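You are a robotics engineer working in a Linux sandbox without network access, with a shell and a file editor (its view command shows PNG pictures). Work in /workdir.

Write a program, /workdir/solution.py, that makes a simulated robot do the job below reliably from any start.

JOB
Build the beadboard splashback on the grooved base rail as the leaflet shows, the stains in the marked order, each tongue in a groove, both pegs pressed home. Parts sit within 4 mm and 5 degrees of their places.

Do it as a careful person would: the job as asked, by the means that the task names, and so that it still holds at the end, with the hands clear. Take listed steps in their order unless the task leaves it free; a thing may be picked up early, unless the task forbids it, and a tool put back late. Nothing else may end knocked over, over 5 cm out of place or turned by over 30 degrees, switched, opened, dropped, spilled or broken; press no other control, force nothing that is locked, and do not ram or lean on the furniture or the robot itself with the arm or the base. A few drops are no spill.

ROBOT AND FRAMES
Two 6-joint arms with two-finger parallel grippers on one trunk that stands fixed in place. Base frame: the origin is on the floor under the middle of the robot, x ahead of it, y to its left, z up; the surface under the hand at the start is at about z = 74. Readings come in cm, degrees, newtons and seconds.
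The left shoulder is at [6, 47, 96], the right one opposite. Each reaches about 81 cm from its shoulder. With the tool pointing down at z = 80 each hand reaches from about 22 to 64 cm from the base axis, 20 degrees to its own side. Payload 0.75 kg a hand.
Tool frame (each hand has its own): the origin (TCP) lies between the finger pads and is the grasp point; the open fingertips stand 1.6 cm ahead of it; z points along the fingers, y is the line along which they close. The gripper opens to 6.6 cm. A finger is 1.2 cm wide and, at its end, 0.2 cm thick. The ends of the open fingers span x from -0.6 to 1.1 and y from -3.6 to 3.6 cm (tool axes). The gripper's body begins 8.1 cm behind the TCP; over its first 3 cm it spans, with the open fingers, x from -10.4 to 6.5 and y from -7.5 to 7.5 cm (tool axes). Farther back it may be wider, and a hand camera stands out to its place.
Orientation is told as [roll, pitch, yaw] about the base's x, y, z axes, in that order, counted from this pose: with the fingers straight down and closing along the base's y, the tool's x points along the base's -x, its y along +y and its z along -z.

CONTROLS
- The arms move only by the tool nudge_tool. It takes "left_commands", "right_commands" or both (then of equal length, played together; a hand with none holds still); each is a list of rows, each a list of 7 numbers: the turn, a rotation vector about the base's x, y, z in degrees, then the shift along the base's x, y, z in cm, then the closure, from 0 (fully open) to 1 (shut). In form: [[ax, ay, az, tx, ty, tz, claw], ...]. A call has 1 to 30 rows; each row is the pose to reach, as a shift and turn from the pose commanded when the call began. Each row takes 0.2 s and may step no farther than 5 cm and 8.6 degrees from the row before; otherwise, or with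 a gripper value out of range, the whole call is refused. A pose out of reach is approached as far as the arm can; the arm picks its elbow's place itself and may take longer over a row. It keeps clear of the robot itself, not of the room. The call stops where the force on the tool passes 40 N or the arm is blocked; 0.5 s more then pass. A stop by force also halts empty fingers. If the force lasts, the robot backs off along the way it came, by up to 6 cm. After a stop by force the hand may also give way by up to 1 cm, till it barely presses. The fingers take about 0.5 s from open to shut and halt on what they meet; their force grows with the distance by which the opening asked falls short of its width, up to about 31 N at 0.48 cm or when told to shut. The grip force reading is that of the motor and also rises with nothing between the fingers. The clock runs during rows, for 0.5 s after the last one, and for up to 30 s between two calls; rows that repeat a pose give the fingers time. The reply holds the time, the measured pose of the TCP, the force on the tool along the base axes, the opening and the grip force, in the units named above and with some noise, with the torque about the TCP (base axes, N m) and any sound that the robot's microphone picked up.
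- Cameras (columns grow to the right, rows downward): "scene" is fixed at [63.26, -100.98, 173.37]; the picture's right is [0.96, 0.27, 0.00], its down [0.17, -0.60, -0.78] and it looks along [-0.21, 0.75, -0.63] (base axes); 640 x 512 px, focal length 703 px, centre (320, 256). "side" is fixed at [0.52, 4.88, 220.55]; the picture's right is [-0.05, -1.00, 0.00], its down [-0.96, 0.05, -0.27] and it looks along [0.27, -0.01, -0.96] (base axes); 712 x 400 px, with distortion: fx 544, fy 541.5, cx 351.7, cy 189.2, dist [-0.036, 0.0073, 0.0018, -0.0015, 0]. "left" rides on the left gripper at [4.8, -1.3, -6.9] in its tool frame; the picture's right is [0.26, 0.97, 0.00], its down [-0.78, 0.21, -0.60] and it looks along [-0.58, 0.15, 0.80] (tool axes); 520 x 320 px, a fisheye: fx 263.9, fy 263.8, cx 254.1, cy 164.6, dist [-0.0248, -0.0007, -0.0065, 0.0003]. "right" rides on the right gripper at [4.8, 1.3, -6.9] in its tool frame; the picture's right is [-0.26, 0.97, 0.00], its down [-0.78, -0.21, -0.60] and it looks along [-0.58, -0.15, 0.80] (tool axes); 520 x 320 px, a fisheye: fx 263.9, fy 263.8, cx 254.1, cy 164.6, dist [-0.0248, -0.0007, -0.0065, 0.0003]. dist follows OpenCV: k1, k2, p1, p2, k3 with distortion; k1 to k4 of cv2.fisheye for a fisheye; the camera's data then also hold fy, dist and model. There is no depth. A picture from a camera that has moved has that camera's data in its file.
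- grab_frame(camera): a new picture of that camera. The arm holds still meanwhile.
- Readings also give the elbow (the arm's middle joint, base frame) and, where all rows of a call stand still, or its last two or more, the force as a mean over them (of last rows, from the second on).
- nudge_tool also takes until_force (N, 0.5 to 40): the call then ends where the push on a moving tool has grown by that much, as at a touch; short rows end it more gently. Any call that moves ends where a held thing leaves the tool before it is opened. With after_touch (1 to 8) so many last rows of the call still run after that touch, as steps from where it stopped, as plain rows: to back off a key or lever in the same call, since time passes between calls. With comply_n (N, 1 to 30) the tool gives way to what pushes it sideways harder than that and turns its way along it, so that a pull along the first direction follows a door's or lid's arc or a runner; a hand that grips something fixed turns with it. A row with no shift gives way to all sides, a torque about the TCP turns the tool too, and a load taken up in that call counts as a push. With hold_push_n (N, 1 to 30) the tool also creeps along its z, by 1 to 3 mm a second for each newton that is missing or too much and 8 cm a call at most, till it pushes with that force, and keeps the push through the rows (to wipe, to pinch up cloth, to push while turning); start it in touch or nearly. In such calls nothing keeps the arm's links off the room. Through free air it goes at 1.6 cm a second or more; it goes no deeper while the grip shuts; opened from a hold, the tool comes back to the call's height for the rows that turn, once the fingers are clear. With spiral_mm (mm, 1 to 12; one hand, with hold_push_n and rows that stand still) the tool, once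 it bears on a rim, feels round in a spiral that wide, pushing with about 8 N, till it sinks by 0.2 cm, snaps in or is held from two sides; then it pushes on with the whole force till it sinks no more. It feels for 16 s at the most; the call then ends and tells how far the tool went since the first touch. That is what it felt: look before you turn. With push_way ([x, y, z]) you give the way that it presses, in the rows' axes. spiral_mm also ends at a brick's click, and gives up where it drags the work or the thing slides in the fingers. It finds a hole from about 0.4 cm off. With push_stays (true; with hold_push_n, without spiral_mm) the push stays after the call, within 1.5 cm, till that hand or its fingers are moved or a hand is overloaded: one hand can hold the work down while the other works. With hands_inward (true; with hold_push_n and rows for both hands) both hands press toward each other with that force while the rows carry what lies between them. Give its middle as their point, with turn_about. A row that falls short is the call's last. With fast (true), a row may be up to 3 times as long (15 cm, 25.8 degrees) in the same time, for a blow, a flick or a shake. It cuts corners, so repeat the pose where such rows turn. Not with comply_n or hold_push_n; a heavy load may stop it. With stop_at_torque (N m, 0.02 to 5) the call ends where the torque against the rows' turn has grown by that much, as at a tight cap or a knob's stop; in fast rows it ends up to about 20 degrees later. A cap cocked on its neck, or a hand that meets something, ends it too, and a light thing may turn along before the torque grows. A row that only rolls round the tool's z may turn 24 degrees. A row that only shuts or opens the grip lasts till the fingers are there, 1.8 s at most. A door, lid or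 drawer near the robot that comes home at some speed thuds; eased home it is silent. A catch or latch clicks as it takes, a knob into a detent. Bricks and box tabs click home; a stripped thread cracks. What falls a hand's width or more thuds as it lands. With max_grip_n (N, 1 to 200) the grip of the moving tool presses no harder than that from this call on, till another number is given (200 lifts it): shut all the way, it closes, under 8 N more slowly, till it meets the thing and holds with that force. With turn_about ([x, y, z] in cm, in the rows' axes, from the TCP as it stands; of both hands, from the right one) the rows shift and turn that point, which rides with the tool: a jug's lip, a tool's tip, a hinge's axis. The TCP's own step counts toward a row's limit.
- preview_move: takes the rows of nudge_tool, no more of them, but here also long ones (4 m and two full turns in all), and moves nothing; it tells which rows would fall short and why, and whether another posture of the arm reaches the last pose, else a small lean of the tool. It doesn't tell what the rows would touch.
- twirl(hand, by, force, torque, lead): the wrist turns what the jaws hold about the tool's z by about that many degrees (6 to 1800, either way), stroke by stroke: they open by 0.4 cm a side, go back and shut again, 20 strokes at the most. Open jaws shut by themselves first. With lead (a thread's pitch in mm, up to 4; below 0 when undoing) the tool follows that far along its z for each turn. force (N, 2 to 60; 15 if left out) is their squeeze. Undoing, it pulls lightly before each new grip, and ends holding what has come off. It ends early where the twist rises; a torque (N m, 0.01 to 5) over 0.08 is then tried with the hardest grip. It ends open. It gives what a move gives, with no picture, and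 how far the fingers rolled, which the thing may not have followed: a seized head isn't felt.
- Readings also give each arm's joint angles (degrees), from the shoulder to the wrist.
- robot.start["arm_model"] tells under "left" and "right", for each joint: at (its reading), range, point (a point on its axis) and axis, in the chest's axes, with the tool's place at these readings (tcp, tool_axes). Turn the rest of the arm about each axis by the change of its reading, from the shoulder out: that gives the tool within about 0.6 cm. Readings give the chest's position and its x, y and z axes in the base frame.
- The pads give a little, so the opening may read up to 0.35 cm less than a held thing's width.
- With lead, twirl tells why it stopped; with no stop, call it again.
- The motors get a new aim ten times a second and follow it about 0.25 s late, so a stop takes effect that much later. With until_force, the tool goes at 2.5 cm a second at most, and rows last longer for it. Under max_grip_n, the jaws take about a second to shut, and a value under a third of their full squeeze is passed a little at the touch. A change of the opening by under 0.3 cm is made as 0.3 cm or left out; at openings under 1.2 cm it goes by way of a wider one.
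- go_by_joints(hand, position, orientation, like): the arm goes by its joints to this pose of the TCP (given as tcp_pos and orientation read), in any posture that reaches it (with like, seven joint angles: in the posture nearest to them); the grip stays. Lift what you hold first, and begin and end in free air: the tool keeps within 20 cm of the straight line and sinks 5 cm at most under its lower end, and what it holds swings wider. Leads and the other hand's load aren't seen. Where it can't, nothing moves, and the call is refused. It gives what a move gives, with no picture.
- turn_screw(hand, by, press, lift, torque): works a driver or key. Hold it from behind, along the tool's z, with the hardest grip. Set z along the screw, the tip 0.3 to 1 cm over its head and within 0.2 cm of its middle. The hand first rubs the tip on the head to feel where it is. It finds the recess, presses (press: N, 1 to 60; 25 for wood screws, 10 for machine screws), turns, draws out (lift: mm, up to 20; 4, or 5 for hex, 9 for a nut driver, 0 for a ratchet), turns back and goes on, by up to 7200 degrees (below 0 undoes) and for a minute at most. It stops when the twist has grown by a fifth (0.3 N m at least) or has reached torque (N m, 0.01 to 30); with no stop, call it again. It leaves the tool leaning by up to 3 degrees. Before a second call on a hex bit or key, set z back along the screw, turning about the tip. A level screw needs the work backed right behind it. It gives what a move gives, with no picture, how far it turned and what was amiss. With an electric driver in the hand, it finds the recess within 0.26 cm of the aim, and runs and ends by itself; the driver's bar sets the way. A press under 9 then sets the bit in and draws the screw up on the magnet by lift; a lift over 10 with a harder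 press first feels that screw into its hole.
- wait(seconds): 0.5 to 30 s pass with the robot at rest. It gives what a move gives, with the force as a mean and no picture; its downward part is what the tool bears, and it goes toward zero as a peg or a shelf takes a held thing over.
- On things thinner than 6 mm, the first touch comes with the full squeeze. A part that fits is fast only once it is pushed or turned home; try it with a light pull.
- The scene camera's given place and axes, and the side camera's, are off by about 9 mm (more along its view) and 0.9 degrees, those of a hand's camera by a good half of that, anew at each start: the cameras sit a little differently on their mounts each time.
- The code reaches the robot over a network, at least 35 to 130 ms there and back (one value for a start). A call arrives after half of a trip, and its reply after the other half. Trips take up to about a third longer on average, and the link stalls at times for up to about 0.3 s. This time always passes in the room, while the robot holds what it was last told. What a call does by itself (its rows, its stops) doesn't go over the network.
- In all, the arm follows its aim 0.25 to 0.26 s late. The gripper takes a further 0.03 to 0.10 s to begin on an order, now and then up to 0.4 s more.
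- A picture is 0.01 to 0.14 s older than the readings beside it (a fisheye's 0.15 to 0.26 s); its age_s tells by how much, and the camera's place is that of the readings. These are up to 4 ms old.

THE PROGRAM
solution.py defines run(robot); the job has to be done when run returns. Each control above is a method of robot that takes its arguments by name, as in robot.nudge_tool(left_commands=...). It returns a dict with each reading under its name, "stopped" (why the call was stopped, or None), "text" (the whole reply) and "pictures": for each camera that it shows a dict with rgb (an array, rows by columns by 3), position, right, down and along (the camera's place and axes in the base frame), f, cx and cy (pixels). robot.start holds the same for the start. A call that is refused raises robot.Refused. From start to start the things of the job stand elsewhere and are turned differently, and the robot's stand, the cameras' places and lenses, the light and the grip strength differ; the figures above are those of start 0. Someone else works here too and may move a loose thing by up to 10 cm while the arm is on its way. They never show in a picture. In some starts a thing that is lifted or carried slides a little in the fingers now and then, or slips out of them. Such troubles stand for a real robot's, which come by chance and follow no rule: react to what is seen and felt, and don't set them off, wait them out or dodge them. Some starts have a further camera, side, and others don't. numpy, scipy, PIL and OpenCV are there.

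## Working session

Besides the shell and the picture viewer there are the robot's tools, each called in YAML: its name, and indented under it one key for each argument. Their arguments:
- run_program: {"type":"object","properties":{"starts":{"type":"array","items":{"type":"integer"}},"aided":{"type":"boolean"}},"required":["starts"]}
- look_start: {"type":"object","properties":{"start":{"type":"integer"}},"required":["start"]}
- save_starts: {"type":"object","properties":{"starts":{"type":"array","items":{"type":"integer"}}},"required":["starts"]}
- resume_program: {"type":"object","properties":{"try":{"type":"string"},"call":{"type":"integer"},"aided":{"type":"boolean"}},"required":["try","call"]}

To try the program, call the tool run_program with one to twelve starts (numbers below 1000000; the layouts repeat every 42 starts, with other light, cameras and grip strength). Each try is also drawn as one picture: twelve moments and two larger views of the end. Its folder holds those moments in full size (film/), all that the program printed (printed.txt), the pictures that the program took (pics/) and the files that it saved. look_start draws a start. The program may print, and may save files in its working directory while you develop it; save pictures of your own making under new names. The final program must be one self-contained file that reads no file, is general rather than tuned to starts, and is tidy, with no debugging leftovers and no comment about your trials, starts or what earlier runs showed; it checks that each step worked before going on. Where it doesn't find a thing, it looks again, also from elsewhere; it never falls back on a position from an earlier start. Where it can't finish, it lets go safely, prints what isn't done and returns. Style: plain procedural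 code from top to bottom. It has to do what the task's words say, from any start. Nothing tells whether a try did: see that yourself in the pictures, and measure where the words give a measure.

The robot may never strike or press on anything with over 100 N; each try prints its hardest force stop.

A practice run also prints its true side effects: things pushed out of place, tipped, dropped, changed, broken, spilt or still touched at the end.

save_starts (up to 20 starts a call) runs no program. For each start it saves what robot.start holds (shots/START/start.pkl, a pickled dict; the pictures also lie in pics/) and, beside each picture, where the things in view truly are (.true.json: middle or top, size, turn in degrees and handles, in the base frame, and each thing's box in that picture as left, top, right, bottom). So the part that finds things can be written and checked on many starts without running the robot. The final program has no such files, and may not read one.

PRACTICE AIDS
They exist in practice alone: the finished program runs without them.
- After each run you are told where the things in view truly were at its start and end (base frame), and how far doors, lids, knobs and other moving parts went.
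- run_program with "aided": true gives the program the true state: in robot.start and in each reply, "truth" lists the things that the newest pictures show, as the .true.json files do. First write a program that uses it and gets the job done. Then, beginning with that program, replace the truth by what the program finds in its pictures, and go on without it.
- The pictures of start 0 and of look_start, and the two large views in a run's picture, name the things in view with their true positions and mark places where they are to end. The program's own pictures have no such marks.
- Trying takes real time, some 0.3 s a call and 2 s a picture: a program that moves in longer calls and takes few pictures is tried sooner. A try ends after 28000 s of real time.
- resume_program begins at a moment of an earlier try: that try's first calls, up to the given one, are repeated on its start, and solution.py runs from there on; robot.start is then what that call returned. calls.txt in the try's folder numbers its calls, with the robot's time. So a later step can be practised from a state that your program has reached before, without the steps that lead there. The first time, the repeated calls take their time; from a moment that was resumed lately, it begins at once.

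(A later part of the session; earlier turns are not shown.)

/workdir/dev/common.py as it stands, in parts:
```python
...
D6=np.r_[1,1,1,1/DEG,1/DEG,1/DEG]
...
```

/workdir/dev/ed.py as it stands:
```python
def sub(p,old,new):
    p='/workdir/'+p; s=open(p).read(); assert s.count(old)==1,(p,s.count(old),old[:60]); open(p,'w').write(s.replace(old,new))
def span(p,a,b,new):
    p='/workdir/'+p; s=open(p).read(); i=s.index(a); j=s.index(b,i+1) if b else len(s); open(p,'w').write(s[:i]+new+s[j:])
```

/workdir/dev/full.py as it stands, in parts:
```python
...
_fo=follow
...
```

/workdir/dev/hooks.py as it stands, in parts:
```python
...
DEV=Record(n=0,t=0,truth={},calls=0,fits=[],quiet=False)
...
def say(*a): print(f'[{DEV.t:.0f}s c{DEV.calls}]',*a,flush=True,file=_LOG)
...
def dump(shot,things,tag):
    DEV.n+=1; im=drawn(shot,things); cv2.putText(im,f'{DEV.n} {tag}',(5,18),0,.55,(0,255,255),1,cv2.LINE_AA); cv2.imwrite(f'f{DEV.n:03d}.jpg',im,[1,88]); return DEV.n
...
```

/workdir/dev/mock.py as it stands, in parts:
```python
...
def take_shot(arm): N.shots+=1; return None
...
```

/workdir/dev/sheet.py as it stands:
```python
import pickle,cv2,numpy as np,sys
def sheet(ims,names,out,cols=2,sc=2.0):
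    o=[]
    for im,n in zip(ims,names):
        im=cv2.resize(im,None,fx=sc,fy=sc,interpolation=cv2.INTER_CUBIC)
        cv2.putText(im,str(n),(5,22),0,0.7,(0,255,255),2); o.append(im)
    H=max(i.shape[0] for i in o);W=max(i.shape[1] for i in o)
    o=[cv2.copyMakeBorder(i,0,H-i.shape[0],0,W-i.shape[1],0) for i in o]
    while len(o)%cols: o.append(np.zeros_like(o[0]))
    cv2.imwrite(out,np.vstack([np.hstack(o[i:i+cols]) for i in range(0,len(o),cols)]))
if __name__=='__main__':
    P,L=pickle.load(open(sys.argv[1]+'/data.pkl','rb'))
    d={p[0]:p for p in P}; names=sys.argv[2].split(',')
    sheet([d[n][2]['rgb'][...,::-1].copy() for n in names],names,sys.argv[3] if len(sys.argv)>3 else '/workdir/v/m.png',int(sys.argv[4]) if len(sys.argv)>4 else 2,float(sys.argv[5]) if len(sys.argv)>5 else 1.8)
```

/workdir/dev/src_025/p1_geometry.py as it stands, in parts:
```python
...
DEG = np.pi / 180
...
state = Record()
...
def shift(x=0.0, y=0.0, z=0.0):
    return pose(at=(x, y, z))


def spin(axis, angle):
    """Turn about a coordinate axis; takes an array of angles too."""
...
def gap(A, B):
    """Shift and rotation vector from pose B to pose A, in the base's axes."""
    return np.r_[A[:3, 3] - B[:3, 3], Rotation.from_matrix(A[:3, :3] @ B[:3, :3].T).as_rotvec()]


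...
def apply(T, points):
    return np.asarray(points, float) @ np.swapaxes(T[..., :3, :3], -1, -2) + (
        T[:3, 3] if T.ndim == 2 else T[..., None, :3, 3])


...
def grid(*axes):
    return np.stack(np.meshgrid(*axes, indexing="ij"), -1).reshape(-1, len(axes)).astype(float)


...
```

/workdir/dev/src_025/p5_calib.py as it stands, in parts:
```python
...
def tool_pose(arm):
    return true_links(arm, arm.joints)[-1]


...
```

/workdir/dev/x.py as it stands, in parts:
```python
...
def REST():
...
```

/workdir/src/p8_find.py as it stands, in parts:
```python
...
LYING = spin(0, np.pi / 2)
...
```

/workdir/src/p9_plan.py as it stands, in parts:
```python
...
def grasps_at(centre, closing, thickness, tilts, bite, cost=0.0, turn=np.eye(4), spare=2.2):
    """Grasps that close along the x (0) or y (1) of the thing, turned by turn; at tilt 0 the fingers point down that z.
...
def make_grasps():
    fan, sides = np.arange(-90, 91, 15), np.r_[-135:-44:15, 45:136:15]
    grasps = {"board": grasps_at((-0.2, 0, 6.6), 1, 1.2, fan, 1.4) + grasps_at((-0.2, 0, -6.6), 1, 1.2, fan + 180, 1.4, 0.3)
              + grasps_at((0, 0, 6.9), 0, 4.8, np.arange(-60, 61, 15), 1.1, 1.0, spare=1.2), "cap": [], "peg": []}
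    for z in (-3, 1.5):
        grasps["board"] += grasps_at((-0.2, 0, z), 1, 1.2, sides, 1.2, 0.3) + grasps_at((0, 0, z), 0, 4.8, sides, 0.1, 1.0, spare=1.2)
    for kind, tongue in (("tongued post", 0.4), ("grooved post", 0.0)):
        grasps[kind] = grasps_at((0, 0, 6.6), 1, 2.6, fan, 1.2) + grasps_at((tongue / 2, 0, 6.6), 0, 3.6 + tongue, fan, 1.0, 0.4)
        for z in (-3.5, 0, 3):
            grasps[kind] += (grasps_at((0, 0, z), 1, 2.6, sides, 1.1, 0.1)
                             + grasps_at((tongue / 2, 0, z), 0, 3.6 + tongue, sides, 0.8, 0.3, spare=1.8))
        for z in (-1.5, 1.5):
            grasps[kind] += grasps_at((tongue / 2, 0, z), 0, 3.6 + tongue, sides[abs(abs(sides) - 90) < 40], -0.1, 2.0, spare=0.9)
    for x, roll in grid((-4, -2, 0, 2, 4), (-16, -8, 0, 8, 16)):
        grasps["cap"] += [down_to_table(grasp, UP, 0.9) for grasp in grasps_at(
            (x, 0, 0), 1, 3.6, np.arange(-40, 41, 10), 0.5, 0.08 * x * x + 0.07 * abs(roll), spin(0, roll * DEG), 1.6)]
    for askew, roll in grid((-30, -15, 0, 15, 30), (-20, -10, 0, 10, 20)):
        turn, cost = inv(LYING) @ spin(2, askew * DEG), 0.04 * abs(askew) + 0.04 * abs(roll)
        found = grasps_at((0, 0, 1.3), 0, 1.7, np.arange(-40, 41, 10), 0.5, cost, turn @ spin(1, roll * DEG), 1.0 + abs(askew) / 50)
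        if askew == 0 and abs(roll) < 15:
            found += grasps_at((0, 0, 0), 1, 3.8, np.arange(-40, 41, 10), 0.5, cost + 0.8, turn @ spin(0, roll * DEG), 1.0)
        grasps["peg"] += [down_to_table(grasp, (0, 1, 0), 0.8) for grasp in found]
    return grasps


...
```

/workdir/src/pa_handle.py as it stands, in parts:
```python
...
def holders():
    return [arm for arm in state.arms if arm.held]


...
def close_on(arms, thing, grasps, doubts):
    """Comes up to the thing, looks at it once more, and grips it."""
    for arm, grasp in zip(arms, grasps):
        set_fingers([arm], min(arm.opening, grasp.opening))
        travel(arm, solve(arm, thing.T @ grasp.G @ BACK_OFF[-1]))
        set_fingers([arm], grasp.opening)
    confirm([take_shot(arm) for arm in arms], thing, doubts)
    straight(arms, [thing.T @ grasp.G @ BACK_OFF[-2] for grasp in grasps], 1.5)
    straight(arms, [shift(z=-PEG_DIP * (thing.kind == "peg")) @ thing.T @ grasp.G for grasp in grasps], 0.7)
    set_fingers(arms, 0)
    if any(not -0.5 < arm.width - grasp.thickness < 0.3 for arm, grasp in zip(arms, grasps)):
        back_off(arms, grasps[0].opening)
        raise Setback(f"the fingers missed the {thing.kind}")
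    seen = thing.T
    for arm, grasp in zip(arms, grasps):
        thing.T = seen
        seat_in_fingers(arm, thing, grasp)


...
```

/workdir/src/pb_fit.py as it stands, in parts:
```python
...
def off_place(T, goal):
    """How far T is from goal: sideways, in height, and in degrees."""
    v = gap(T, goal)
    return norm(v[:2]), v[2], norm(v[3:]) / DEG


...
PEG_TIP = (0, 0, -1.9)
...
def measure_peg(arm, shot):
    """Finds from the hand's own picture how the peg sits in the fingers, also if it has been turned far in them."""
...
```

```bash
cd /workdir; sed -n 291,541p src/pb_fit.py
```

```text
    shots = []
    for aside in (-2.5, 2.5):
        move_thing([arm], shift(*aside * tool_pose(arm)[:3, 1] * (1, 1, 0)) @ way[-1])
        shots.append(take_shot(arm))
    for shot in shots:
        shot.T = true_links(arm, shot.joints)[-1] @ camera_mount(arm)
    return pose(way[0, :3, :3], find_hole(shots, hole_of(arm)) - 0.7 * UP)


def steady_at(arm, T):
    """Brings the held peg's tip exactly to where it is at the pose T, always from the same side; returns the aim for that."""
    aim, side = T, 0.5 * tool_pose(arm)[:3, 1] * (1, 1, 0)
    for _ in range(5):
        for offset in (side + UP, 0.4 * UP, 0 * UP):
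            move_thing([arm], shift(*offset) @ aim, 0.5, touching=True)
        miss = apply(arm.held.T, PEG_TIP) - apply(T, PEG_TIP)
        if norm(miss[:2]) < 0.05:
            break
        aim = shift(*-0.8 * miss) @ aim
    return aim


def start_peg(peg, arm):
    """Sets the held peg into the arm's own hole; feels for it with light touches along the camera's line of sight."""
    rest(other(arm))
    home = sight_hole(peg, arm)
    across = unit(tool_pose(arm)[:3, 1] * (1, 1, 0))
    for along, aside in ((0, 0), (0.2, 0), (-0.2, 0), (0.4, 0), (-0.4, 0), (0.1, 0.15), (-0.1, -0.15), (-0.1, 0.15), (0.1, -0.15)):
        spot = shift(*along * np.cross(across, UP) + aside * across) @ home
        aim = steady_at(arm, shift(z=2.9) @ spot)
        if follow([arm], raised(aim, (-1.5, -0.9, 0)), 0.35) or peg.T[2, 3] < home[2, 3] + 1.95:
            break
        move_thing([arm], shift(z=3.8) @ spot, 0.7)
        measure_peg(arm, take_shot(arm))
        if off_place(peg.T, home)[2] > 12:
            raise Setback("the peg has turned in the fingers")
    else:
        raise Setback("the peg misses its hole")
    let_go([arm], "panel")
    peg.T = shift(z=1.4) @ home


def set_peg(peg):
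    """Sets the peg into its hole and presses it home."""
    arm = arm_for(peg)
    if peg.where == "table":
        take_peg(peg, arm)
    if peg.where == "hand":
        start_peg(peg, arm)
    home = shift(z=TABLE + CAP_TOP - 0.7 - peg.T[2, 3]) @ peg.T
    for force in (22, 26, 30):
        press_down(peg, apply(home, [0, 0, 1.9]), force)
        peg.T = home
        _, height, _ = inspect(peg, home, [look_at(arm, home[:3, 3] + UP, (0, -1, 0.2), 13, peg)])
        if height < 0.15:
            return
    raise Setback("a peg does not go home")


# ---------------------------------------------------------------- laying things ready

def once_built(thing):
    """What will be in the way of handling the thing when the panel stands."""
    return [t for t in obstacles(thing) if t.where == "fixed" or (t.kind, t.where) == ("peg", "table")] + [
        Record(T=in_panel(0, 0, -2.3 * (thing.kind == "cap")), shape=SHAPES["panel"], kind="panel", where="panel")]


def as_lying(thing):
    return thing.T if thing.where == "table" else in_panel(0) @ RESTING[thing.kind][0]


def moved_to(T, places):
    """The poses of a thing that lies at T when it is moved to these places (x, y, degrees turned)."""
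    poses = spin(2, places[:, 2] * DEG) @ pose(T[:3, :3])
    poses[:, :3, 3] = apply(state.fixture.T, np.c_[places[:, :2], np.full(len(places), T[2, 3] - TABLE)])
    return poses


def room_for(thing, poses, things):
    points = apply(poses, thing.shape.skin)
    return room(points, np.zeros(points.shape[1]), things)


def pick_costs(thing, things):
    return np.array([handling_costs(arm, thing, GRASPS[thing.kind], raised(thing.T), things) for arm in state.arms])


def lay_down(thing, spots, costs, judge=None):
    """Moves a thing that lies on the table, or is held, to the best of these spots; judge adds to the cost of a spot."""
    if thing.where == "hand":
        arm = holders()[0]
        grasps = [holding(arm)]
        moves = reach_costs(arm, grasps, spots)[None]
    else:
        make_room(thing)
        picks = pick_costs(thing, obstacles(thing))
        chosen = np.unique([k for row in picks for k in np.argsort(row)[:30] if np.isfinite(row[k])])
        grasps = [GRASPS[thing.kind][k] for k in chosen]
        moves = [row[chosen, None] + reach_costs(arm, grasps, spots) for arm, row in zip(state.arms, picks) if grasps]
    if not grasps or not len(spots):
        raise Setback(f"the {thing.kind} cannot be laid ready")
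    best = np.argsort(costs + np.min(moves, (0, 1)))[:50]
    extras = costs[best] + [judge(T) if judge else 0 for T in spots[best]]
    arm, way = fetch(thing, make_plan(thing, [raised(shift(z=0.1) @ T) for T in spots[best]], extras, grasps))
    carry_to(arm, way[-1])
    move_thing([arm], way[0], 0.7, touching=True)
    let_go([arm], "table")
    thing.T = shift(z=-0.1) @ way[0]
    if refit([take_shot(arm)], thing, lying_doubts(thing)) < 0.5:
        thing.where = "lost"
    if thing.where == "lost":
        search(thing)


def park_post(post, kept_free):
    """Lays a post near the table's front, clear of what is to be kept free."""
    lying = as_lying(post)
    askew = np.arctan2(lying[0, 2], lying[1, 2]) / DEG
    spots = moved_to(lying, grid(np.arange(-21, 22, 2), np.arange(-24, -17, 1.5), askew + np.array([-8, 0, 8, 172, 180, 188])))
    spots = spots[(room_for(post, spots, obstacles(post)) > 1) & (room_for(post, spots, kept_free) > 2.8)]
    lay_down(post, spots, 0.1 * norm(spots[:, :3, 3] - post.T[:3, 3], axis=1))


def park_peg(peg, kept_free=()):
    """Lays the peg in front of the rail, if it can where the arm on its hole's side will take it."""
    spots = moved_to(as_lying(peg), grid(np.arange(-26, 27, 2), np.arange(-24, -7, 1.25), np.arange(0, 360, 30)))
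    least = room_for(peg, spots, obstacles(peg) + list(kept_free))
    spots, least = spots[least > 1.3], least[least > 1.3]
    upright = [g for g in HEAD_GRASPS if g.G[1, 2] < -0.7 and abs(g.G[1, 1]) < 0.1 and g.G[2, 2] < -0.4]
    near_panel = np.maximum(0, 12 + apply(inv(state.fixture.T), spots[:, :3, 3])[:, 1])
    arm, later = arm_for(peg), once_built(peg)
    inserting = peg_costs(arm, peg, later)
    lay_down(peg, spots, np.minimum(reach_costs(arm, upright, spots).min(0), 4) + 0.4 * near_panel + AMPLE - least,
             lambda T: min((inserting + handling_costs(arm, peg, HEAD_GRASPS, raised(T), later)).min(), 5))


def crowding(cap, spots):
    """For each loose thing (rows), at which of these spots the cap would keep the fingers from it."""
    loose = [thing for thing in obstacles(cap) if thing.where == "table"]
    return loose, np.array([room_for(cap, spots, [thing]) < (1.3 if thing.kind == "peg" else 2.4)
                            for thing in loose]).reshape(-1, len(spots))


def park_cap(cap):
    """Lays the cap in front of the rail, where both hands can take it beside the standing panel; clears that place first."""
    lying = as_lying(cap) @ spin(2, np.pi * (as_lying(cap)[:3, 0] @ cap.T[:3, 0] < 0))
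    askew = gap(cap_way(lying)[-1], lying)[5] / DEG
    spots = moved_to(lying, grid((-3.4, -2, 0, 2, 3.4), np.arange(-15, -10, 1.0), askew + np.array([-3, 0, 3])))
    later = [thing for thing in once_built(cap) if thing.where != "table"]
    costs = np.array([min(cap_grasps(cap, cap_way(T), later)[1], 20) for T in spots])
    loose, crowded = crowding(cap, spots)
    best = np.argmin(costs + 2 * crowded.sum(0))
    for thing, in_the_way in zip(loose, crowded[:, best]):
        if in_the_way and cap.where == "table":
            attempt(park_peg if thing.kind == "peg" else park_post, thing, [Record(T=spots[best], shape=cap.shape)])
    free = room_for(cap, spots, obstacles(cap)) > 0.7
    lay_down(cap, spots[free], (costs + 10 * crowding(cap, spots)[1].sum(0))[free])


def make_room(thing):
    """Where a loose neighbour keeps the fingers from a lying thing, moves that neighbour away."""
    for neighbour in obstacles(thing):
        if (thing.where == neighbour.where == "table" and np.isinf(pick_costs(thing, obstacles(thing)).min())
                and np.isfinite(pick_costs(thing, obstacles(thing, neighbour)).min())):
            moves = grid(np.arange(-9, 10, 1.5), np.arange(-9, 10, 1.5), (-4, 0, 4))
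            spots = moved_to(neighbour.T, moves + (inv(state.fixture.T) @ neighbour.T)[:3, 3] * (1, 1, 0))
            free = (room_for(neighbour, spots, obstacles(neighbour)) > 0.7) & (room_for(neighbour, spots, [thing]) > 2.8)
            lay_down(neighbour, spots[free], 0.2 * norm(moves[free], axis=1))


def sweeps_for(peg):
    """Ways of an upright board that shift the peg toward where a hand can take it, and how poor each outcome is.

    The board's face pushes the peg, or its tongue ploughs the peg aside, as from close by the rail.
    """
    x, y, _ = apply(inv(state.fixture.T), apply(peg.T, [0, 0, 0.5]))
    strokes = []
    if abs(y) < 5.4 and abs(x) < 26:
        for way, slant in grid((-1, 1), (35, 45)):
            blade = spin(2, np.arctan2(-np.sign(y) * np.sin(slant * DEG), way * np.cos(slant * DEG))) @ shift(-2.4)
            ends = [shift(x + way * along, 2.55 * np.sign(y)) @ blade for along in (-3.3, 7.5)]
            strokes.append((*ends, (x + 3 * way, 7 * np.sign(y)), -3))
    for heading, length, aside, flip in grid(np.arange(0, 360, 20) * DEG, (4, 8), (-1, 0, 1), (-0.5, 0.5)):
        frame = shift(x, y) @ spin(2, heading)
        ends = [frame @ shift(along, aside) @ spin(2, flip * np.pi) for along in (-3.8, length - 1.6)]
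        strokes.append((*ends, apply(frame, [length, 0, 0])[:2], 0.5 * abs(aside)))
    for heading, side, beyond in grid(np.arange(0, 360, 15) * DEG, (-1, 1), (1.1, 2)):
        frame = shift(x, y) @ spin(2, heading)
        ends = [frame @ shift(along, -side * beyond) @ spin(2, -side * 45 * DEG) @ shift(-2.4) for along in (-2.3, 7.5)]
        strokes.append((*ends, apply(frame, [3, 3 * side, 0])[:2], 2.5 - 0.5 * beyond))
    ways, costs = [], []
    for start, end, (x, y), cost in strokes:
        start, end = (in_panel(0, 0, 8.35) @ T for T in (start, end))
        way = np.array([shift(z=5.5) @ end, end, start, shift(z=5.5) @ start])
        swept = apply(between(start, end, 2), SHAPES["board"].skin)
        if room(swept, np.zeros(swept.shape[1]), [t for t in obstacles(peg) if t.where != "hand"]).min() > 0.1:
            spot = in_panel(x, y, 0.8)[:3, 3]
            far = min(norm((spot - arm.shoulder)[:2]) for arm in state.arms)
            free = 3 + room(spot[None, None], np.array([3.0]), [t for t in obstacles(peg) if t.where != "hand"])[0]
            ways.append(way)
            costs.append(cost + 0.6 * max(far - 60, 0) + 1.2 * max(5.5 - free, 0) + 3 * max(-22 - y, 0))
    if not ways:
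        raise GiveUp("a peg lies where it cannot be swept from")
    best = np.argsort(costs)[:16]
    return [ways[k] for k in best], np.array(costs)[best] - min(costs)


def sweep_peg(board, peg):
    """Sweeps a peg that no hand can take with a board's lower end, stroke by stroke, till one can."""
    for _ in range(7):
        if pick_costs(peg, [t for t in obstacles(peg) if t.where != "hand"]).min() < 4:
            return
        arm, way = fetch(board, make_plan(board, *sweeps_for(peg)))
        hold_over(arm, way)
        make_way(arm, way @ inv(arm.grip))
        for T in way[-2::-1]:
            move_thing([arm], T, 0.5, touching=True)
        peg.T, peg.where = way[1], "lost"
        search(peg)
    raise GiveUp("a peg lies where no hand can take it")


def rack_again(board):
    """Puts the board back into a rack: leaning, one corner first, which then finds the end of the slot."""
    if board.where == "rack":
        return
    stations = ((0, 0, 0), (0, 1.2, 0), (0.3, 2.0, 4), (0.3, 1.9, 10), (-0.7, 1.9, 10), (-0.7, 3.2, 10), (-0.7, 5, 10))
    ways = [np.array([slot @ shift(end * (2.4 + x), 0, height - 8) @ spin(1, end * lean * DEG) @ shift(-2.4 * end, 0, 8)
                      for x, height, lean in stations]) for slot in free_slots() for end in (-1, 1)]
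    arm, way = fetch(board, make_plan(board, ways, np.zeros(len(ways))))
    lower_in(arm, way, "rack")
    board.T = way[0]


def set_aside(thing):
    """Frees the hand: a board goes back into a rack, anything else onto a clear spot of the table."""
    if thing.kind == "board":
        return rack_again(thing)
    places = grid(np.arange(-24, 25, 3), np.arange(-23, -7, 2), np.arange(0, 360, 15))
    spots = np.concatenate([moved_to(in_panel(0) @ resting, places) for resting in RESTING[thing.kind]])
    least = room_for(thing, spots, obstacles(thing))
    lay_down(thing, spots[least > 1], AMPLE - least[least > 1])


def put_down(arms):
    """Lowers what the hands hold till it rests on something, and lets go."""
    thing = arms[0].held
    poses = raised(thing.T, -np.arange(0, 60, 0.2))
    rests = (room_for(thing, poses, obstacles(thing)) < 0) | (apply(poses, thing.shape.skin)[..., 2].min(1) < TABLE)
    move_thing(arms, poses[rests.argmax()], touching=True)
    let_go(arms, "lost")
```

```bash
cd /workdir; cat dev/hooks.py dev/full.py dev/res.py dev/x.py dev/mock.py dev/mockall.sh dev/t39.py
```

```text
# ---- development hooks
import pickle as _pk, os as _os
np.set_printoptions(precision=2,suppress=True,linewidth=220)
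D6=np.r_[1,1,1,1/DEG,1/DEG,1/DEG]
DEV=Record(n=0,t=0,truth={},calls=0,fits=[],quiet=False)
def P6(T,ref): return untwist(inv(ref)@T)*D6
_LOG=open('log.txt','w')
def say(*a): print(f'[{DEV.t:.0f}s c{DEV.calls}]',*a,flush=True,file=_LOG)
class Spy:
    def __init__(s,r): s.r=r; s.start=r.start; s.Refused=r.Refused; s.note(r.start)
    def note(s,r):
        DEV.t=r.get('t',DEV.t); DEV.last=r
        if 'truth' in r: DEV.tr=r['truth']
    def __getattr__(s,k):
        f=getattr(s.r,k)
        def g(*a,**kw):
            DEV.calls+=1; r=f(*a,**kw); s.note(r)
            if r.get('stopped'): say('STOP',r['stopped'])
            if any(w in r['text'] for w in('short','reach','itself','clear')): say('TEXT',[l for l in r['text'].split('\n') if ' ' in l.split(':')[0] and not l.startswith(('left_','right_','chest'))])
            if 'sound' in r: say('SOUND',r['sound'])
            return r
        return g
def truth_pose(x):
    n=x['name']; a=x['yaw']*DEG; c=x['centre']
    if 'board' in n: return 'board',shift(*c)@spin(2,a)
    if 'post' in n: return n,shift(*c)@spin(2,a)@spin(0,np.pi/2)@shift(-.2*(n[0]=='t'))
    if 'cap' in n: return 'cap',shift(*c)@spin(2,a)
    if 'peg' in n: return 'peg',shift(*c)@spin(2,a)@spin(0,np.pi/2)
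    return None,None
def drawn(shot,things,sc=1.5):
    im=np.clip(shot.rgb[...,::-1],0,255).astype(np.uint8)
    im[shot.for_edges==0,0]=np.minimum(im[shot.for_edges==0,0].astype(int)+35,255)
    im=cv2.resize(im,None,fx=sc,fy=sc,interpolation=cv2.INTER_CUBIC)
    for t in things:
        P,uv,n,plain,w=outline(shot,t)
        for u,s in zip(uv,plain): cv2.circle(im,tuple(int(x) for x in ((u+.5)*sc-.5)*16),10,(0,0,255) if t.kind=='fixture' else (0,255,0) if s else (255,80,0),-1,cv2.LINE_AA,4)
    return im
def dump(shot,things,tag):
    DEV.n+=1; im=drawn(shot,things); cv2.putText(im,f'{DEV.n} {tag}',(5,18),0,.55,(0,255,255),1,cv2.LINE_AA); cv2.imwrite(f'f{DEV.n:03d}.jpg',im,[1,88]); return DEV.n
_fit=fit_outline
def fit_outline(shots,thing,mover,cov):
    T0=mover.T.copy(); r=_fit(shots,thing,mover,cov)
    if mover is thing and thing.kind!='fixture' and not DEV.quiet:
        ns=[dump(s,[state.fixture,thing],f'{thing.kind} {r.share:.2f}') for s in shots]
        say('fit',thing.kind,thing.where,ns,f'{r.share:.2f} L{r.length:.0f}',P6(thing.T,T0))
    return r
def truth_near(thing):
    DEV.tr=[]; state.robot.grab_frame(camera='scene')
    c=[x for x in DEV.tr if thing.kind.split()[-1] in x['name']]
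    if not c: return None
    x=min(c,key=lambda x:norm(x['centre']-thing.T[:3,3])); return apply(inv(state.fixture.T),x['centre']),x['yaw'],x['tilt']
def save_state(name):
    r=state.robot; state.robot=None; _pk.dump((state,DEV.calls),open(name+'.pkl','wb')); state.robot=r; say('saved',name)
def load_state(path,robot):
    s,n=_pk.load(open(path,'rb')); vars(state).update(vars(s)); state.robot=Spy(robot); DEV.calls=n
def begin_aided(robot):
    state.robot=Spy(robot); st=robot.start
    state.arms=[make_arm(st,h) for h in('left','right')]
    for a in state.arms: begin_calibration(a,st['pictures'][a.name])
    s=int(_os.getcwd().split('start')[-1].split('_')[0])%42
    import json; tr=json.load(open(f'/workdir/shots/{s}/pics/000_side.true.json'))['things']
    b=np.array([x['centre'] for x in tr if 'board' in x['name']]); dx=round(b[:,0].min()-29.8); dy=round(b[:,1].max()-35.5)
    state.things=[]; state.fixture=add_thing('fixture',shift(49.5+dx,-1+dy,74)@spin(2,-np.pi/2),'fixed')
    for x in tr:
        k,T=truth_pose(x)
        if k: add_thing(k,T,'rack' if k=='board' else 'table').stain=x['name'].split()[0]
def report(arm,tag,ref):
    say(tag,'thing',P6(arm.held.T,ref) if arm.held else P6(tool_pose(arm),ref),'err',gap(tool_pose(arm),aimed_pose(arm))*D6,'F',arm.wrench[:3],'w',arm.width)
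ORDER='bare honey bare honey walnut walnut honey bare honey bare'.split()
def pick_board(i):
    c=[b for b in state.things if b.kind=='board' and b.where=='rack' and b.stain==ORDER[i]]
    return min(c,key=lambda b:(np.sign(apply(inv(state.fixture.T),b.T[:3,3])[0])*(1 if i<5 else -1),b.T[0,3]))
def panel_truth():
    DEV.tr=[]; state.robot.grab_frame(camera='scene'); o=[]
    for x in DEV.tr:
        p=apply(inv(state.fixture.T),x['centre'])
        if abs(p[1])<2.5 and abs(p[0])<28: o.append((round(p[0],1),round(p[1],1),round(p[2],1),x['name'][:2],x['yaw'],x['tilt']))
    return ' '.join(f'{n}({a},{b},{c}|{y:.0f},{t})' for a,b,c,n,y,t in sorted(o))
import traceback as _tb
def _d(x):
    if hasattr(x,'kind'): return f'{x.kind}{"/"+x.stain if getattr(x,"stain",None) else ""}@{apply(inv(state.fixture.T),x.T[:3,3]).round(1)}'
    if hasattr(x,'shoulder'): return x.name
    if isinstance(x,list) and x and hasattr(x[0],'shoulder'): return '+'.join(a.name for a in x)
    return x if np.isscalar(x) else '.'
def logged(name):
    f=globals()[name]
    def g(*a,**k):
        say('>',name,*[_d(x) for x in a])
        try: return f(*a,**k)
        except Exception as e:
            if not getattr(e,'told',0): e.told=1; DEV.bad=getattr(DEV,'bad',[])+[f'{DEV.t:.0f}s {e}']; say('  !!',name,type(e).__name__,e,[f'{x.name}:{x.lineno}' for x in _tb.extract_tb(e.__traceback__)[1:]])
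            raise
    g.__name__=name; globals()[name]=g
for _n in 'stand_post set_board put_cap set_peg park_cap park_post park_peg sweep_peg rack_again search recover hand_over pick_up press_down push_board take_peg start_peg settle_groove settle_tongue lay_down set_aside put_down take_cap'.split(): logged(_n)
_att=attempt
DEV.depth=0; DEV.step=0
def attempt(action,thing,*d):
    if DEV.depth==0: DEV.step+=1; save_state(f's{DEV.step:02d}')
    DEV.depth+=1
    try: return _att(action,thing,*d)
    finally: DEV.depth-=1
_stock=take_stock
def take_stock():
    m=_stock(); say('marks',m); say('things',*[_d(t)+':'+t.where for t in state.things]); state.marks=m; return m
_insp=inspect
def inspect(t,g,s):
    r=_insp(t,g,s); say('inspect',t.kind,np.array(r)); return r
_ttf=turn_to_fit
def turn_to_fit(*a): r=_ttf(*a); say('turned',r); return r
_ig=is_gone
def is_gone(s,t):
    r=_ig(s,t)
    if r: say('GONE',_d(t),dump(s,[t],'gone'))
    return r
_fot=find_on_table
def find_on_table(s,t):
    q=DEV.quiet; DEV.quiet=True; r=_fot(s,t); DEV.quiet=q; say('find',_d(t),r,[dump(x,[t],'found') for x in nearest_shots(s,t,1)]); return r
_gs=groove_shade
def groove_shade(s,t,side):
    r=_gs(s,t,side); say('groove',side,r,dump(s,[t],'groove')); return r
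_sf=set_fingers
def set_fingers(arms,o):
    e=[gap(tool_pose(a),aimed_pose(a))*D6 for a in arms]; ch=arms[0].opening!=o; _sf(arms,o)
    if o==0 and ch and arms[0].width>.05: say('  shut',*e,[a.width for a in arms])
_fr=find_route
def find_route(arm,goal):
    p=_fr(arm,goal)
    if p is None: say('  no route',arm.name,arm.joints/DEG,goal/DEG,free_way(arm,np.array([arm.joints,goal])))
    else:
        c=free_way(arm,p)
        if c.min()<.4: say('  tight',arm.name,len(p),c[:12],c[-4:])
    return p
_fo=follow
def follow(arms,way):
    r=_fo(arms,way); say('  follow',r,*[gap(tool_pose(a)@a.grip,way[0])*D6 for a in arms],arms[0].wrench[:3]); return r
_fh=find_hole
def find_hole(s,n):
    r=_fh(s,n); say('  hole',None if r is None else P6(r,n)[:2]); return r
_pk_=poke
def poke(arm,T,way,*a):
    _st=straight; out=[]
    def f(*b,**k): r=_st(*b,**k); out.append(gap(tool_pose(arm),T)[:3]@way); out.append(-arm.wrench[:3]@way); return r
    globals()['straight']=f
    try: _pk_(arm,T,way,*a)
    finally: globals()['straight']=_st; say('  poke',arm.name,np.array(out))
_run=run
def run(robot):
    t0=time.process_time()
    try: _run(Spy(robot))
    finally: say('end cpu',time.process_time()-t0,'rss',__import__('resource').getrusage(0).ru_maxrss//1024); print(str(getattr(DEV,'bad',[]))[:500])
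def run(robot):
    load_state(RES,robot); t0=time.process_time()
    for t in state.things: t.shape=SHAPES[t.kind]; t.stayed=getattr(t,'stayed',False)
    try: REST()
    except (GiveUp,Setback) as e: print('gave up',e)
    say(panel_truth()); print(str(getattr(DEV,'bad',[]))[:500])
RES='/workdir/runs/023_start48/s14.pkl'
def REST():
    index=7; board=next_board(state.marks[index],index); goal=in_panel(board_x(index),0,SLOT_FLOOR+8); out=[]
    for trial in range(18):
        ways=[np.array([goal@shift(1.4+x,0,h) for x,h in ((0,-0.1),(0,0.9),(0,2.3),(1,5))])]
        lower_in(*fetch(board,make_plan(board,ways,[0])))
        res=[]
        for press,rub in [((2.4,0),(2.4,.5),(3.2,.7)),((2.4,.5),(2.4,0),(3.2,.7))][trial%2]:
            arm=push_board(board,goal,press,rub)
            s,h,t=inspect(board,goal,[look_at(arm,board.T[:3,3],(0.1,-1,0.45),22,board)])
            res.append((press,rub,round(float(s),2)))
            if s<.25: board.T=goal; break
        out.append(res); say('TRIAL',res)
    for r in out: print(r)
exec(open('/workdir/dev/common.py').read())
import os
LOG=[]; N=Record(calls=0,shots=0)
def send(arms,paths,touching=False,**o):
    N.calls+=1
    for a,p in zip(arms,paths):
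        if not np.isfinite(p).all(): raise Setback('a pose is out of reach')
        assert len(p)<=30
        a.joints=a.aim=p[-1]
        a.width=a.opening if a.opening>0 else (a.want if a.want else 0)
        if a.opening>0: a.want=None
    for a in state.arms:
        if a.held: a.held.T=tool_pose(a)@a.grip
    return {'stopped':None}
_close=close_on
def close_on(arms,thing,grasps,d):
    global set_fingers
    sf=set_fingers
    def f(ar,o):
        for a,g in zip(arms,grasps): a.want=g.thickness-.1
        sf(ar,o)
    set_fingers=f
    try: _close(arms,thing,grasps,d)
    finally: set_fingers=sf
    LOG.append(''.join(a.name[0] for a in arms))
def take_shot(arm): N.shots+=1; return None
def refit(*a,**k): return 1
def find_hole(*a): return None
def groove_shade(s,t,side): return 1 if side<0 else 0
def search(thing):
    if thing.kind=='peg' and thing.T[2,3]>80:
        T=thing.T; w=N.way; d=unit(w[1,:3,3]-w[2,:3,3]); n=T[:3,1]*np.sign(T[:3,1]@d); c=T[:3,3]+1.4*n
        if n@d<.9: c=T[:3,3]-2.4*T[:3,0]+2*n
        thing.T=shift(c[0],c[1],74.8)@spin(2,np.random.uniform(0,6.28))@LYING; LOG.append(f'sw{apply(inv(state.fixture.T),c)[:2].round()}')
    thing.where='table'
_ho=hold_over
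def hold_over(arm,way): N.way=way; _ho(arm,way)
def take_stock(): return 'bare honey bare honey walnut walnut honey bare honey bare'.split()
_rec=recover
def recover(afresh): LOG.append('!'+str(LAST[0])[:45]+'!'); _rec(afresh)
LAST=[None]
def wrap(name):
    f=globals()[name]
    def g(*a,**k):
        LOG.append({'stand_post':'|P','set_board':'|','put_cap':'|C','set_peg':'|G','park_cap':'parkC','park_peg':'parkG','park_post':'parkP','sweep_peg':'SW','rack_again':'RA'}[name])
        try: return f(*a,**k)
        except Setback as e:
            LAST[0]=e
            if os.environ.get('TB'): import traceback; traceback.print_exc(); sys.exit()
            raise
    globals()[name]=g
for n in('stand_post','set_board','put_cap','set_peg','park_cap','park_post','park_peg','sweep_peg','rack_again'): wrap(n)
_li=lower_in
def lower_in(arm,way,*a):
    if arm.held.kind=='board' and not a:
        g=((inv(state.fixture.T)@way[0])[0,3]-board_x(sum(b.where=='panel' for b in things_of('board'))))
        if g>2: LOG.append(f'g{g:.0f}')
    _li(arm,way,*a)
class R: Refused=KeyError
def peg_axis_fix(s):
    rs=np.random.default_rng(s+int(os.environ.get('SEED',0)))
    for p in things_of('peg'): p.T=shift(*p.T[:3,3])@spin(2,rs.uniform(0,6.28))@LYING
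    l=[x for x in truth_of(s) if x['name']=='leaflet']
    for c in('scene','left','right'):
        l+=[x for x in json.load(open(f'/workdir/shots/{s}/pics/000_{c}.true.json'))['things'] if x['name']=='leaflet']
    if l: add_thing('leaflet',shift(*l[0]['centre'][:2],74)@spin(2,l[0]['yaw']*DEG)@shift(y=-9.65)@spin(0,-30*DEG),'fixed')
def all_truth(s):
    out=[]
    for c in('side','scene','left','right'):
        for x in json.load(open(f'/workdir/shots/{s}/pics/000_{c}.true.json'))['things']:
            if not any(y['centre']==x['centre'] for y in out): out.append(x)
    return out
truth_of=all_truth
if __name__=='__main__':
  for s in map(int,sys.argv[1:]):
    d=fake_world(s); peg_axis_fix(s); state.robot=R; LOG.clear(); N.calls=N.shots=0; t0=time.time()
    for a in state.arms: a.want=None
    steps=list(range(15))
    try: build(steps); r='OK'
    except (GiveUp,Setback) as e: r=f'FAIL {steps[:1]} {e}'
    print(s,d,r,' '.join(LOG).replace(' |','|').replace('| ','|')[:330],N.calls,N.shots,f'{time.time()-t0:.0f}s',__import__('resource').getrusage(0).ru_maxrss//1024,flush=True)
export OMP_NUM_THREADS=1 OPENBLAS_NUM_THREADS=1
cd /workdir; echo "$@" | tr ' ' '\n' | xargs -P2 -n1 python3 dev/mock.py 2>&1
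exec(open('/workdir/dev/common.py').read())
def label(g):
    c,z,x=g.G[:3,1],g.G[:3,2],g.G[:3,0]
    return round(np.degrees(np.arctan2(abs(c[2]),abs(c[0])))),round(np.degrees(np.arcsin(abs(c[1])))),round(np.degrees(np.arcsin(x[1])))
def bite(g):
    P=apply(inv(g.G),grid([0],[0],np.linspace(.7,1.9,13))) if g.thickness<2 else apply(inv(g.G),grid([0],[0],[-1.9]))
    d=1.6-P[:,2]; return np.minimum.reduce([d,P[:,0]+.11+.36*d,.6+.27*d-P[:,0]]).max()
if __name__=='__main__':
    print(len(HEAD_GRASPS),[(label(g),round(bite(g),2)) for g in HEAD_GRASPS[::2]])
    T={}
    for g in GRASPS['peg']: T.setdefault(label(g)[:2],{})[label(g)[2]]=round(bite(g),2)
    for k in sorted(T): print(k,[float(T[k][t]) for t in sorted(T[k])][::1 if k[1]==0 else 2])
```

```bash
cd /workdir; cat dev/common.py | head -60; python3 dev/t39.py
```

```text
import pickle,json,time,sys,glob
sys.path.insert(0,'/workdir/dev')
from sheet import sheet
for f in sorted(glob.glob('/workdir/src/p*.py')): exec(compile(open(f).read(),f,'exec'))
np.set_printoptions(precision=2,suppress=True,linewidth=200)
D6=np.r_[1,1,1,1/DEG,1/DEG,1/DEG]
def drawn(shot,things,sc=1.5,mask=False):
    im=np.clip(shot.rgb[...,::-1],0,255).astype(np.uint8)
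    if mask: im[shot.usable==0,0]=120
    im=cv2.resize(im,None,fx=sc,fy=sc,interpolation=cv2.INTER_CUBIC)
    for t in things:
        P,uv,n,plain,w=outline(shot,t)
        for u,s in zip(uv,plain): cv2.circle(im,tuple(int(x) for x in ((u+.5)*sc-.5)*16),10,(0,255,0) if s else (255,80,0),-1,cv2.LINE_AA,4)
    return im
def truth_pose(x):
    n=x['name']; a=x['yaw']*DEG; c=x['centre']
    if 'board' in n: return 'board',shift(*c)@spin(2,a)
    if 'post' in n: return n,shift(*c)@spin(2,a)@spin(0,np.pi/2)@shift(-.2*(n[0]=='t'))
    if 'cap' in n: return 'cap',shift(*c)@spin(2,a)
    if 'peg' in n: return 'peg',shift(*c)@spin(2,a)@spin(0,np.pi/2)
    return None,None
def world_from_truth(tr,loose=True):
    b=np.array([x['centre'] for x in tr if 'board' in x['name']]); dx=round(b[:,0].min()-29.8); dy=round(b[:,1].max()-35.5)
    state.things=[]; state.fixture=add_thing('fixture',shift(49.5+dx,-1+dy,74)@spin(2,-np.pi/2),'fixed')
    for x in tr:
        k,T=truth_pose(x)
        if k and (loose or k=='board'): add_thing(k,T,'rack' if k=='board' else 'table').stain=x['name'].split()[0]
    return dx,dy
def truth_of(s): return json.load(open(f'/workdir/shots/{s}/pics/000_side.true.json'))['things']
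def fake_world(s):
    st=pickle.load(open(f'/workdir/shots/{s}/start.pkl','rb'))
    state.arms=[make_arm(st,h) for h in('left','right')]
    for a in state.arms:
        begin_calibration(a,st['pictures'][a.name]); a.joints=a.aim=np.array([-8*a.side,-5,85,0,85,0])*DEG
    return world_from_truth(truth_of(s))
def gname(g):
    z=g.G[:3,2]; t=np.degrees(np.arctan2(z[1-g.closing],-z[2])); return f"{'EF'[g.closing]}z{(g.G[2,3]):.0f}t{t:.0f}"

def load_survey(f):
    d=pickle.load(open(f,'rb')); place_fixture(d['fixture']); shots=[]
    for r in d['rec']:
        s=make_shot(r['pic'],r['gains']); s.T=r['T']; hide(s,r['usable']==0); s.share=r['share']; s.rec=r; shots.append(s)
    return d,shots
SURVEYS=sorted(glob.glob('/workdir/runs/*/survey.pkl'))
from PIL import Image
def load_pic(f):
    p=json.load(open(f[:-4]+'.json')); p['rgb']=np.array(Image.open(f).convert('RGB')); return p
def load_st(f):
    s,n=pickle.load(open(f,'rb')); vars(state).update(vars(s))
    for t in state.things: t.shape=SHAPES[t.kind]
def pic_files(d):
    calls=[l.split() for l in open(f'/workdir/runs/{d}/calls.txt') if l[0].isdigit()]; out={}; k=0
    for c in calls:
        k+=1
        if c[-1]=='grab_frame': out[int(c[0])]=None
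    fs=sorted([f for f in glob.glob(f'/workdir/runs/{d}/pics/*.png') if not f.split('/')[-1].startswith('000')],key=lambda f:int(f.split('/')[-1].split('_')[0]))
    return dict(zip(list(out)[::-1],fs[::-1]))
24 [((0, 10, 5), np.float64(0.46)), ((0, 10, 15), np.float64(0.4)), ((0, 10, 25), np.float64(0.37)), ((0, 10, 34), np.float64(0.34)), ((0, 0, 5), np.float64(0.57)), ((0, 0, 15), np.float64(0.56)), ((0, 0, 25), np.float64(0.55)), ((0, 0, 35), np.float64(0.55)), ((0, 10, 5), np.float64(0.46)), ((0, 10, 15), np.float64(0.4)), ((0, 10, 25), np.float64(0.37)), ((0, 10, 34), np.float64(0.34))]
(0, 0) [0.44, 0.49, 0.52, 0.55, 0.59, 0.56, 0.55, 0.55, 0.54]
(0, 10) [0.22, 0.31, 0.49, 0.37, 0.32]
(0, 20) [0.01, 0.1, 0.24, 0.15, 0.11]
(15, 0) [0.44, 0.49, 0.52, 0.55, 0.59, 0.57, 0.55, 0.55, 0.54]
(15, 10) [0.22, 0.3, 0.47, 0.37, 0.32]
(15, 20) [0.01, 0.06, 0.19, 0.12, 0.11]
(30, 0) [0.45, 0.5, 0.53, 0.56, 0.59, 0.57, 0.56, 0.54, 0.53]
(30, 10) [0.2, 0.29, 0.44, 0.35, 0.31]
(30, 20) [0.01, 0.05, 0.16, 0.12, 0.12]
(90, 0) [0.44, 0.45, 0.46, 0.48, 0.51, 0.48, 0.47, 0.45, 0.45]
(90, 10) [-0.35, -0.19, -0.02, -0.18, -0.3]
```

```bash
cd /workdir; cat > /tmp/e1.py <<'EOF'
exec(open('/workdir/dev/ed.py').read())
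span('src/p9_plan.py','    for askew, roll in grid((-30, -15, 0, 15, 30)','        grasps["peg"] += [down','''    for askew, roll in grid((-30, -15, 0, 15, 30), (-12, -6, 0, 6, 12)):
        turn, cost = inv(LYING) @ spin(2, askew * DEG), 0.04 * abs(askew) + 0.012 * roll ** 2
        found = grasps_at((0, 0, 1.3), 0, 1.7, np.arange(-40, 41, 10), 0.5, cost, turn @ spin(1, roll * DEG), 1.0 + abs(askew) / 50)
        if askew == roll == 0:
            found += grasps_at((0, 0, 0), 1, 3.8, np.arange(-40, 41, 10), 0.5, 0.8, turn, 1.0)
''')
span('dev/full.py','_fo=follow','_run=run','''_fo=follow
def follow(arms,way,*a):
    r=_fo(arms,way,*a); say('  follow',r,*[gap(tool_pose(a)@a.grip,way[0])*D6 for a in arms],arms[0].wrench[:3]); return r
_fh=find_hole
def find_hole(s,n):
    r=_fh(s,n); say('  hole',apply(inv(n),r),[dump(x,[state.fixture,holders()[0].held],'hole') for x in s]); return r
_cu=come_up
def come_up(arm,T,way,*a):
    r=_cu(arm,T,way,*a); DEV.press=(T,way); say('  come_up',arm.name,f'{r:.2f}',arm.wrench[:3]); return r
_gl=glide
def glide(arms,paths,pace=3.5,touching=False):
    r=_gl(arms,paths,pace,touching)
    if pace==.4 and len(paths[0])==1: say('  press',gap(tool_pose(arms[0]),DEV.press[0])*D6,arms[0].wrench[:3])
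    return r
_ri=rub_in
def rub_in(arm,T,way,*a):
    _ri(arm,T,way,*a); say('  rub',gap(tool_pose(arm),T)[:3]@way,-arm.wrench[:3]@way)
_sa=steady_at
def steady_at(arm,T):
    r=_sa(arm,T); say('  steady',apply(arm.held.T,PEG_TIP)-apply(T,PEG_TIP),'aim',(r-T)[:3,3],'tilt',off_place(arm.held.T,T)[2]); return r
_pu=pick_up
def pick_up(arms,thing,grasps):
    if thing.kind=='peg':
        g=grasps[0]; c,x=g.G[:3,1],g.G[:3,0]
        say('  peggrasp',round(np.degrees(np.arctan2(abs(c[2]),abs(c[0])))),round(np.degrees(np.arcsin(abs(c[1])))),round(np.degrees(np.arcsin(x[1]))))
    _pu(arms,thing,grasps)
''')
sub('dev/res.py',"    try: REST()","    for a in state.arms: a.failed_at=getattr(a,'failed_at',[])\n    try: REST()")
sub('dev/mock.py',"def find_hole(*a): return None","def find_hole(s,n): return n[:3,3]\ndef measure_peg(*a): pass")
sub('dev/mock.py',"def take_shot(arm): N.shots+=1; return None","def take_shot(arm): N.shots+=1; return Record(joints=arm.joints)")
EOF
python3 /tmp/e1.py; dev/mk.sh dev/full.py; nproc; free -m; timeout 560 dev/mockall.sh 0 8 24 2 10 17
```

```text
2
               total        used        free      shared  buff/cache   available
Mem:            3984         359        3433          13         427        3624
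Swap:              0           0           0
Traceback (most recent call last):
  File "/workdir/dev/mock.py", line 80, in <module>
    try: build(steps); r='OK'
         ~~~~~^^^^^^^
  File "/workdir/src/pc_main.py", line 156, in build
    attempt(stand_post, things_of("tongued post")[0], -1)
    ~~~~~~~^^^^^^^^^^^^^^^^^^^^^^^^^^^^^^^^^^^^^^^^^^^^^^
  File "/workdir/src/pc_main.py", line 90, in attempt
    result = action(thing, *details)
  File "/workdir/dev/mock.py", line 47, in g
    try: return f(*a,**k)
                ~^^^^^^^^
  File "/workdir/src/pb_fit.py", line 113, in stand_post
    arm, way = fetch(post, make_plan(post, [way], [0]))
               ~~~~~^^^^^^^^^^^^^^^^^^^^^^^^^^^^^^^^^^^
  File "/workdir/src/pa_handle.py", line 153, in fetch
    arm = holders()[0]
          ~~~~~~~~~^^^
IndexError: list index out of range
8 (5, 5) FAIL [0] the peg cannot be brought in as it is held SW l r l sw[-11.   8.] RA r l parkG l !the peg cannot be brought in as it is held! parkG !the peg cannot be brought in as it is held! !the peg cannot be brought in as it is held! parkG !the peg cannot be brought in as it is held! parkG !the peg cannot be brought in as it is held! !the peg cannot be brought in as it is held! park 73 15 34s 189
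24 (10, 5) FAIL [0] the peg cannot be brought in as it is held SW l sw[-20.   8.] RA parkG l !the peg cannot be brought in as it is held! parkG !the peg cannot be brought in as it is held! !the peg cannot be brought in as it is held! parkG !the peg cannot be brought in as it is held! parkG !the peg cannot be brought in as it is held! !the peg cannot be brought in as it is held! parkG !the p 33 7 27s 191
2 (10, -10) FAIL [0] the peg cannot be brought in as it is held parkC r SW r sw[9. 7.] RA parkG r !the peg cannot be brought in as it is held! parkG !the peg cannot be brought in as it is held! !the peg cannot be brought in as it is held! parkG !the peg cannot be brought in as it is held! parkG !the peg cannot be brought in as it is held! !the peg cannot be brought in as it is held! parkG !t 41 9 44s 188
10 (5, -10) FAIL [0] the peg cannot be brought in as it is held SW r sw[3. 9.] RA parkG r !the peg cannot be brought in as it is held! parkG !the peg cannot be brought in as it is held! !the peg cannot be brought in as it is held! parkG !the peg cannot be brought in as it is held! parkG !the peg cannot be brought in as it is held! !the peg cannot be brought in as it is held! parkG !the peg c 32 7 30s 189
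17 (5, 5) FAIL [0] the peg cannot be brought in as it is held parkG l !the peg cannot be brought in as it is held! SW l sw[-14.   7.] RA r l parkG l !the peg cannot be brought in as it is held! parkG !the peg cannot be brought in as it is held! !the peg cannot be brought in as it is held! parkG !the peg cannot be brought in as it is held! parkG !the peg cannot be brought in as it is held!  60 12 41s 191
```

```bash
cd /workdir; cat > /tmp/e1.py <<'EOF'
exec(open('/workdir/dev/ed.py').read())
sub('src/pa_handle.py','''        thing.T = seen
        seat_in_fingers''','''        below_table = min(gap(tool_pose(arm), seen @ grasp.G)[2], 0) * (thing.kind == "peg")
        thing.T = shift(z=below_table) @ seen
        seat_in_fingers''')
sub('dev/mock.py',"    except (GiveUp,Setback) as e: r=f'FAIL {steps[:1]} {e}'","    except (GiveUp,Setback) as e: r=f'FAIL {steps[:1]} {e}'\n    except Exception as e: import traceback; r='CRASH '+traceback.format_exc()[-300:]")
EOF
python3 /tmp/e1.py; timeout 560 dev/mockall.sh 0 8 24 2 10 17
```

```text
0 (0, 0) OK parkG l parkG r|P r l|l|l|l|r|l g3|r|r|r|l r g3|r|P l r|C lr|G l|G r 411 86 62s 258
8 (5, 5) OK SW l r l sw[-11.   8.] RA r l parkG l SW r l sw[-1.  7.] sw[-8. 10.] RA r parkG l|P l r l|l|l|l|r g15|l g3|r g3|r|r|l r g3|r|P l r|C lr|G l|G r 544 114 72s 236
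24 (10, 5) OK SW l sw[-20.   8.] RA parkG l parkG r|P l r l|l|l|l g3|r g15|l g3|r g15|r g10|r g3|l r g3|r|P l r|C lr|G l|G r 453 95 45s 195
2 (10, -10) OK parkC r SW r sw[9. 7.] sw[18.  7.] RA parkG r SW r sw[ 0. -7.] RA parkG r|P r l|l g3|l g3|l r g6|r g6|l r|r|r|r|l r g3|r|P r l r|C lr|G l|G r 514 108 60s 192
10 (5, -10) OK SW r sw[3. 9.] RA parkG r parkG r|P r l|l|l g3|l r|r|l r|r|r|r|l r g3|r|P r l r|C lr|G l|G r 473 98 48s 238
17 (5, 5) OK parkG l SW l sw[-14.   7.] RA parkG l|P r l|l|l|l|r g15|l g3|r g3|r|r|l r g3|r|P l r|C lr|G l|G r 439 92 39s 236
```

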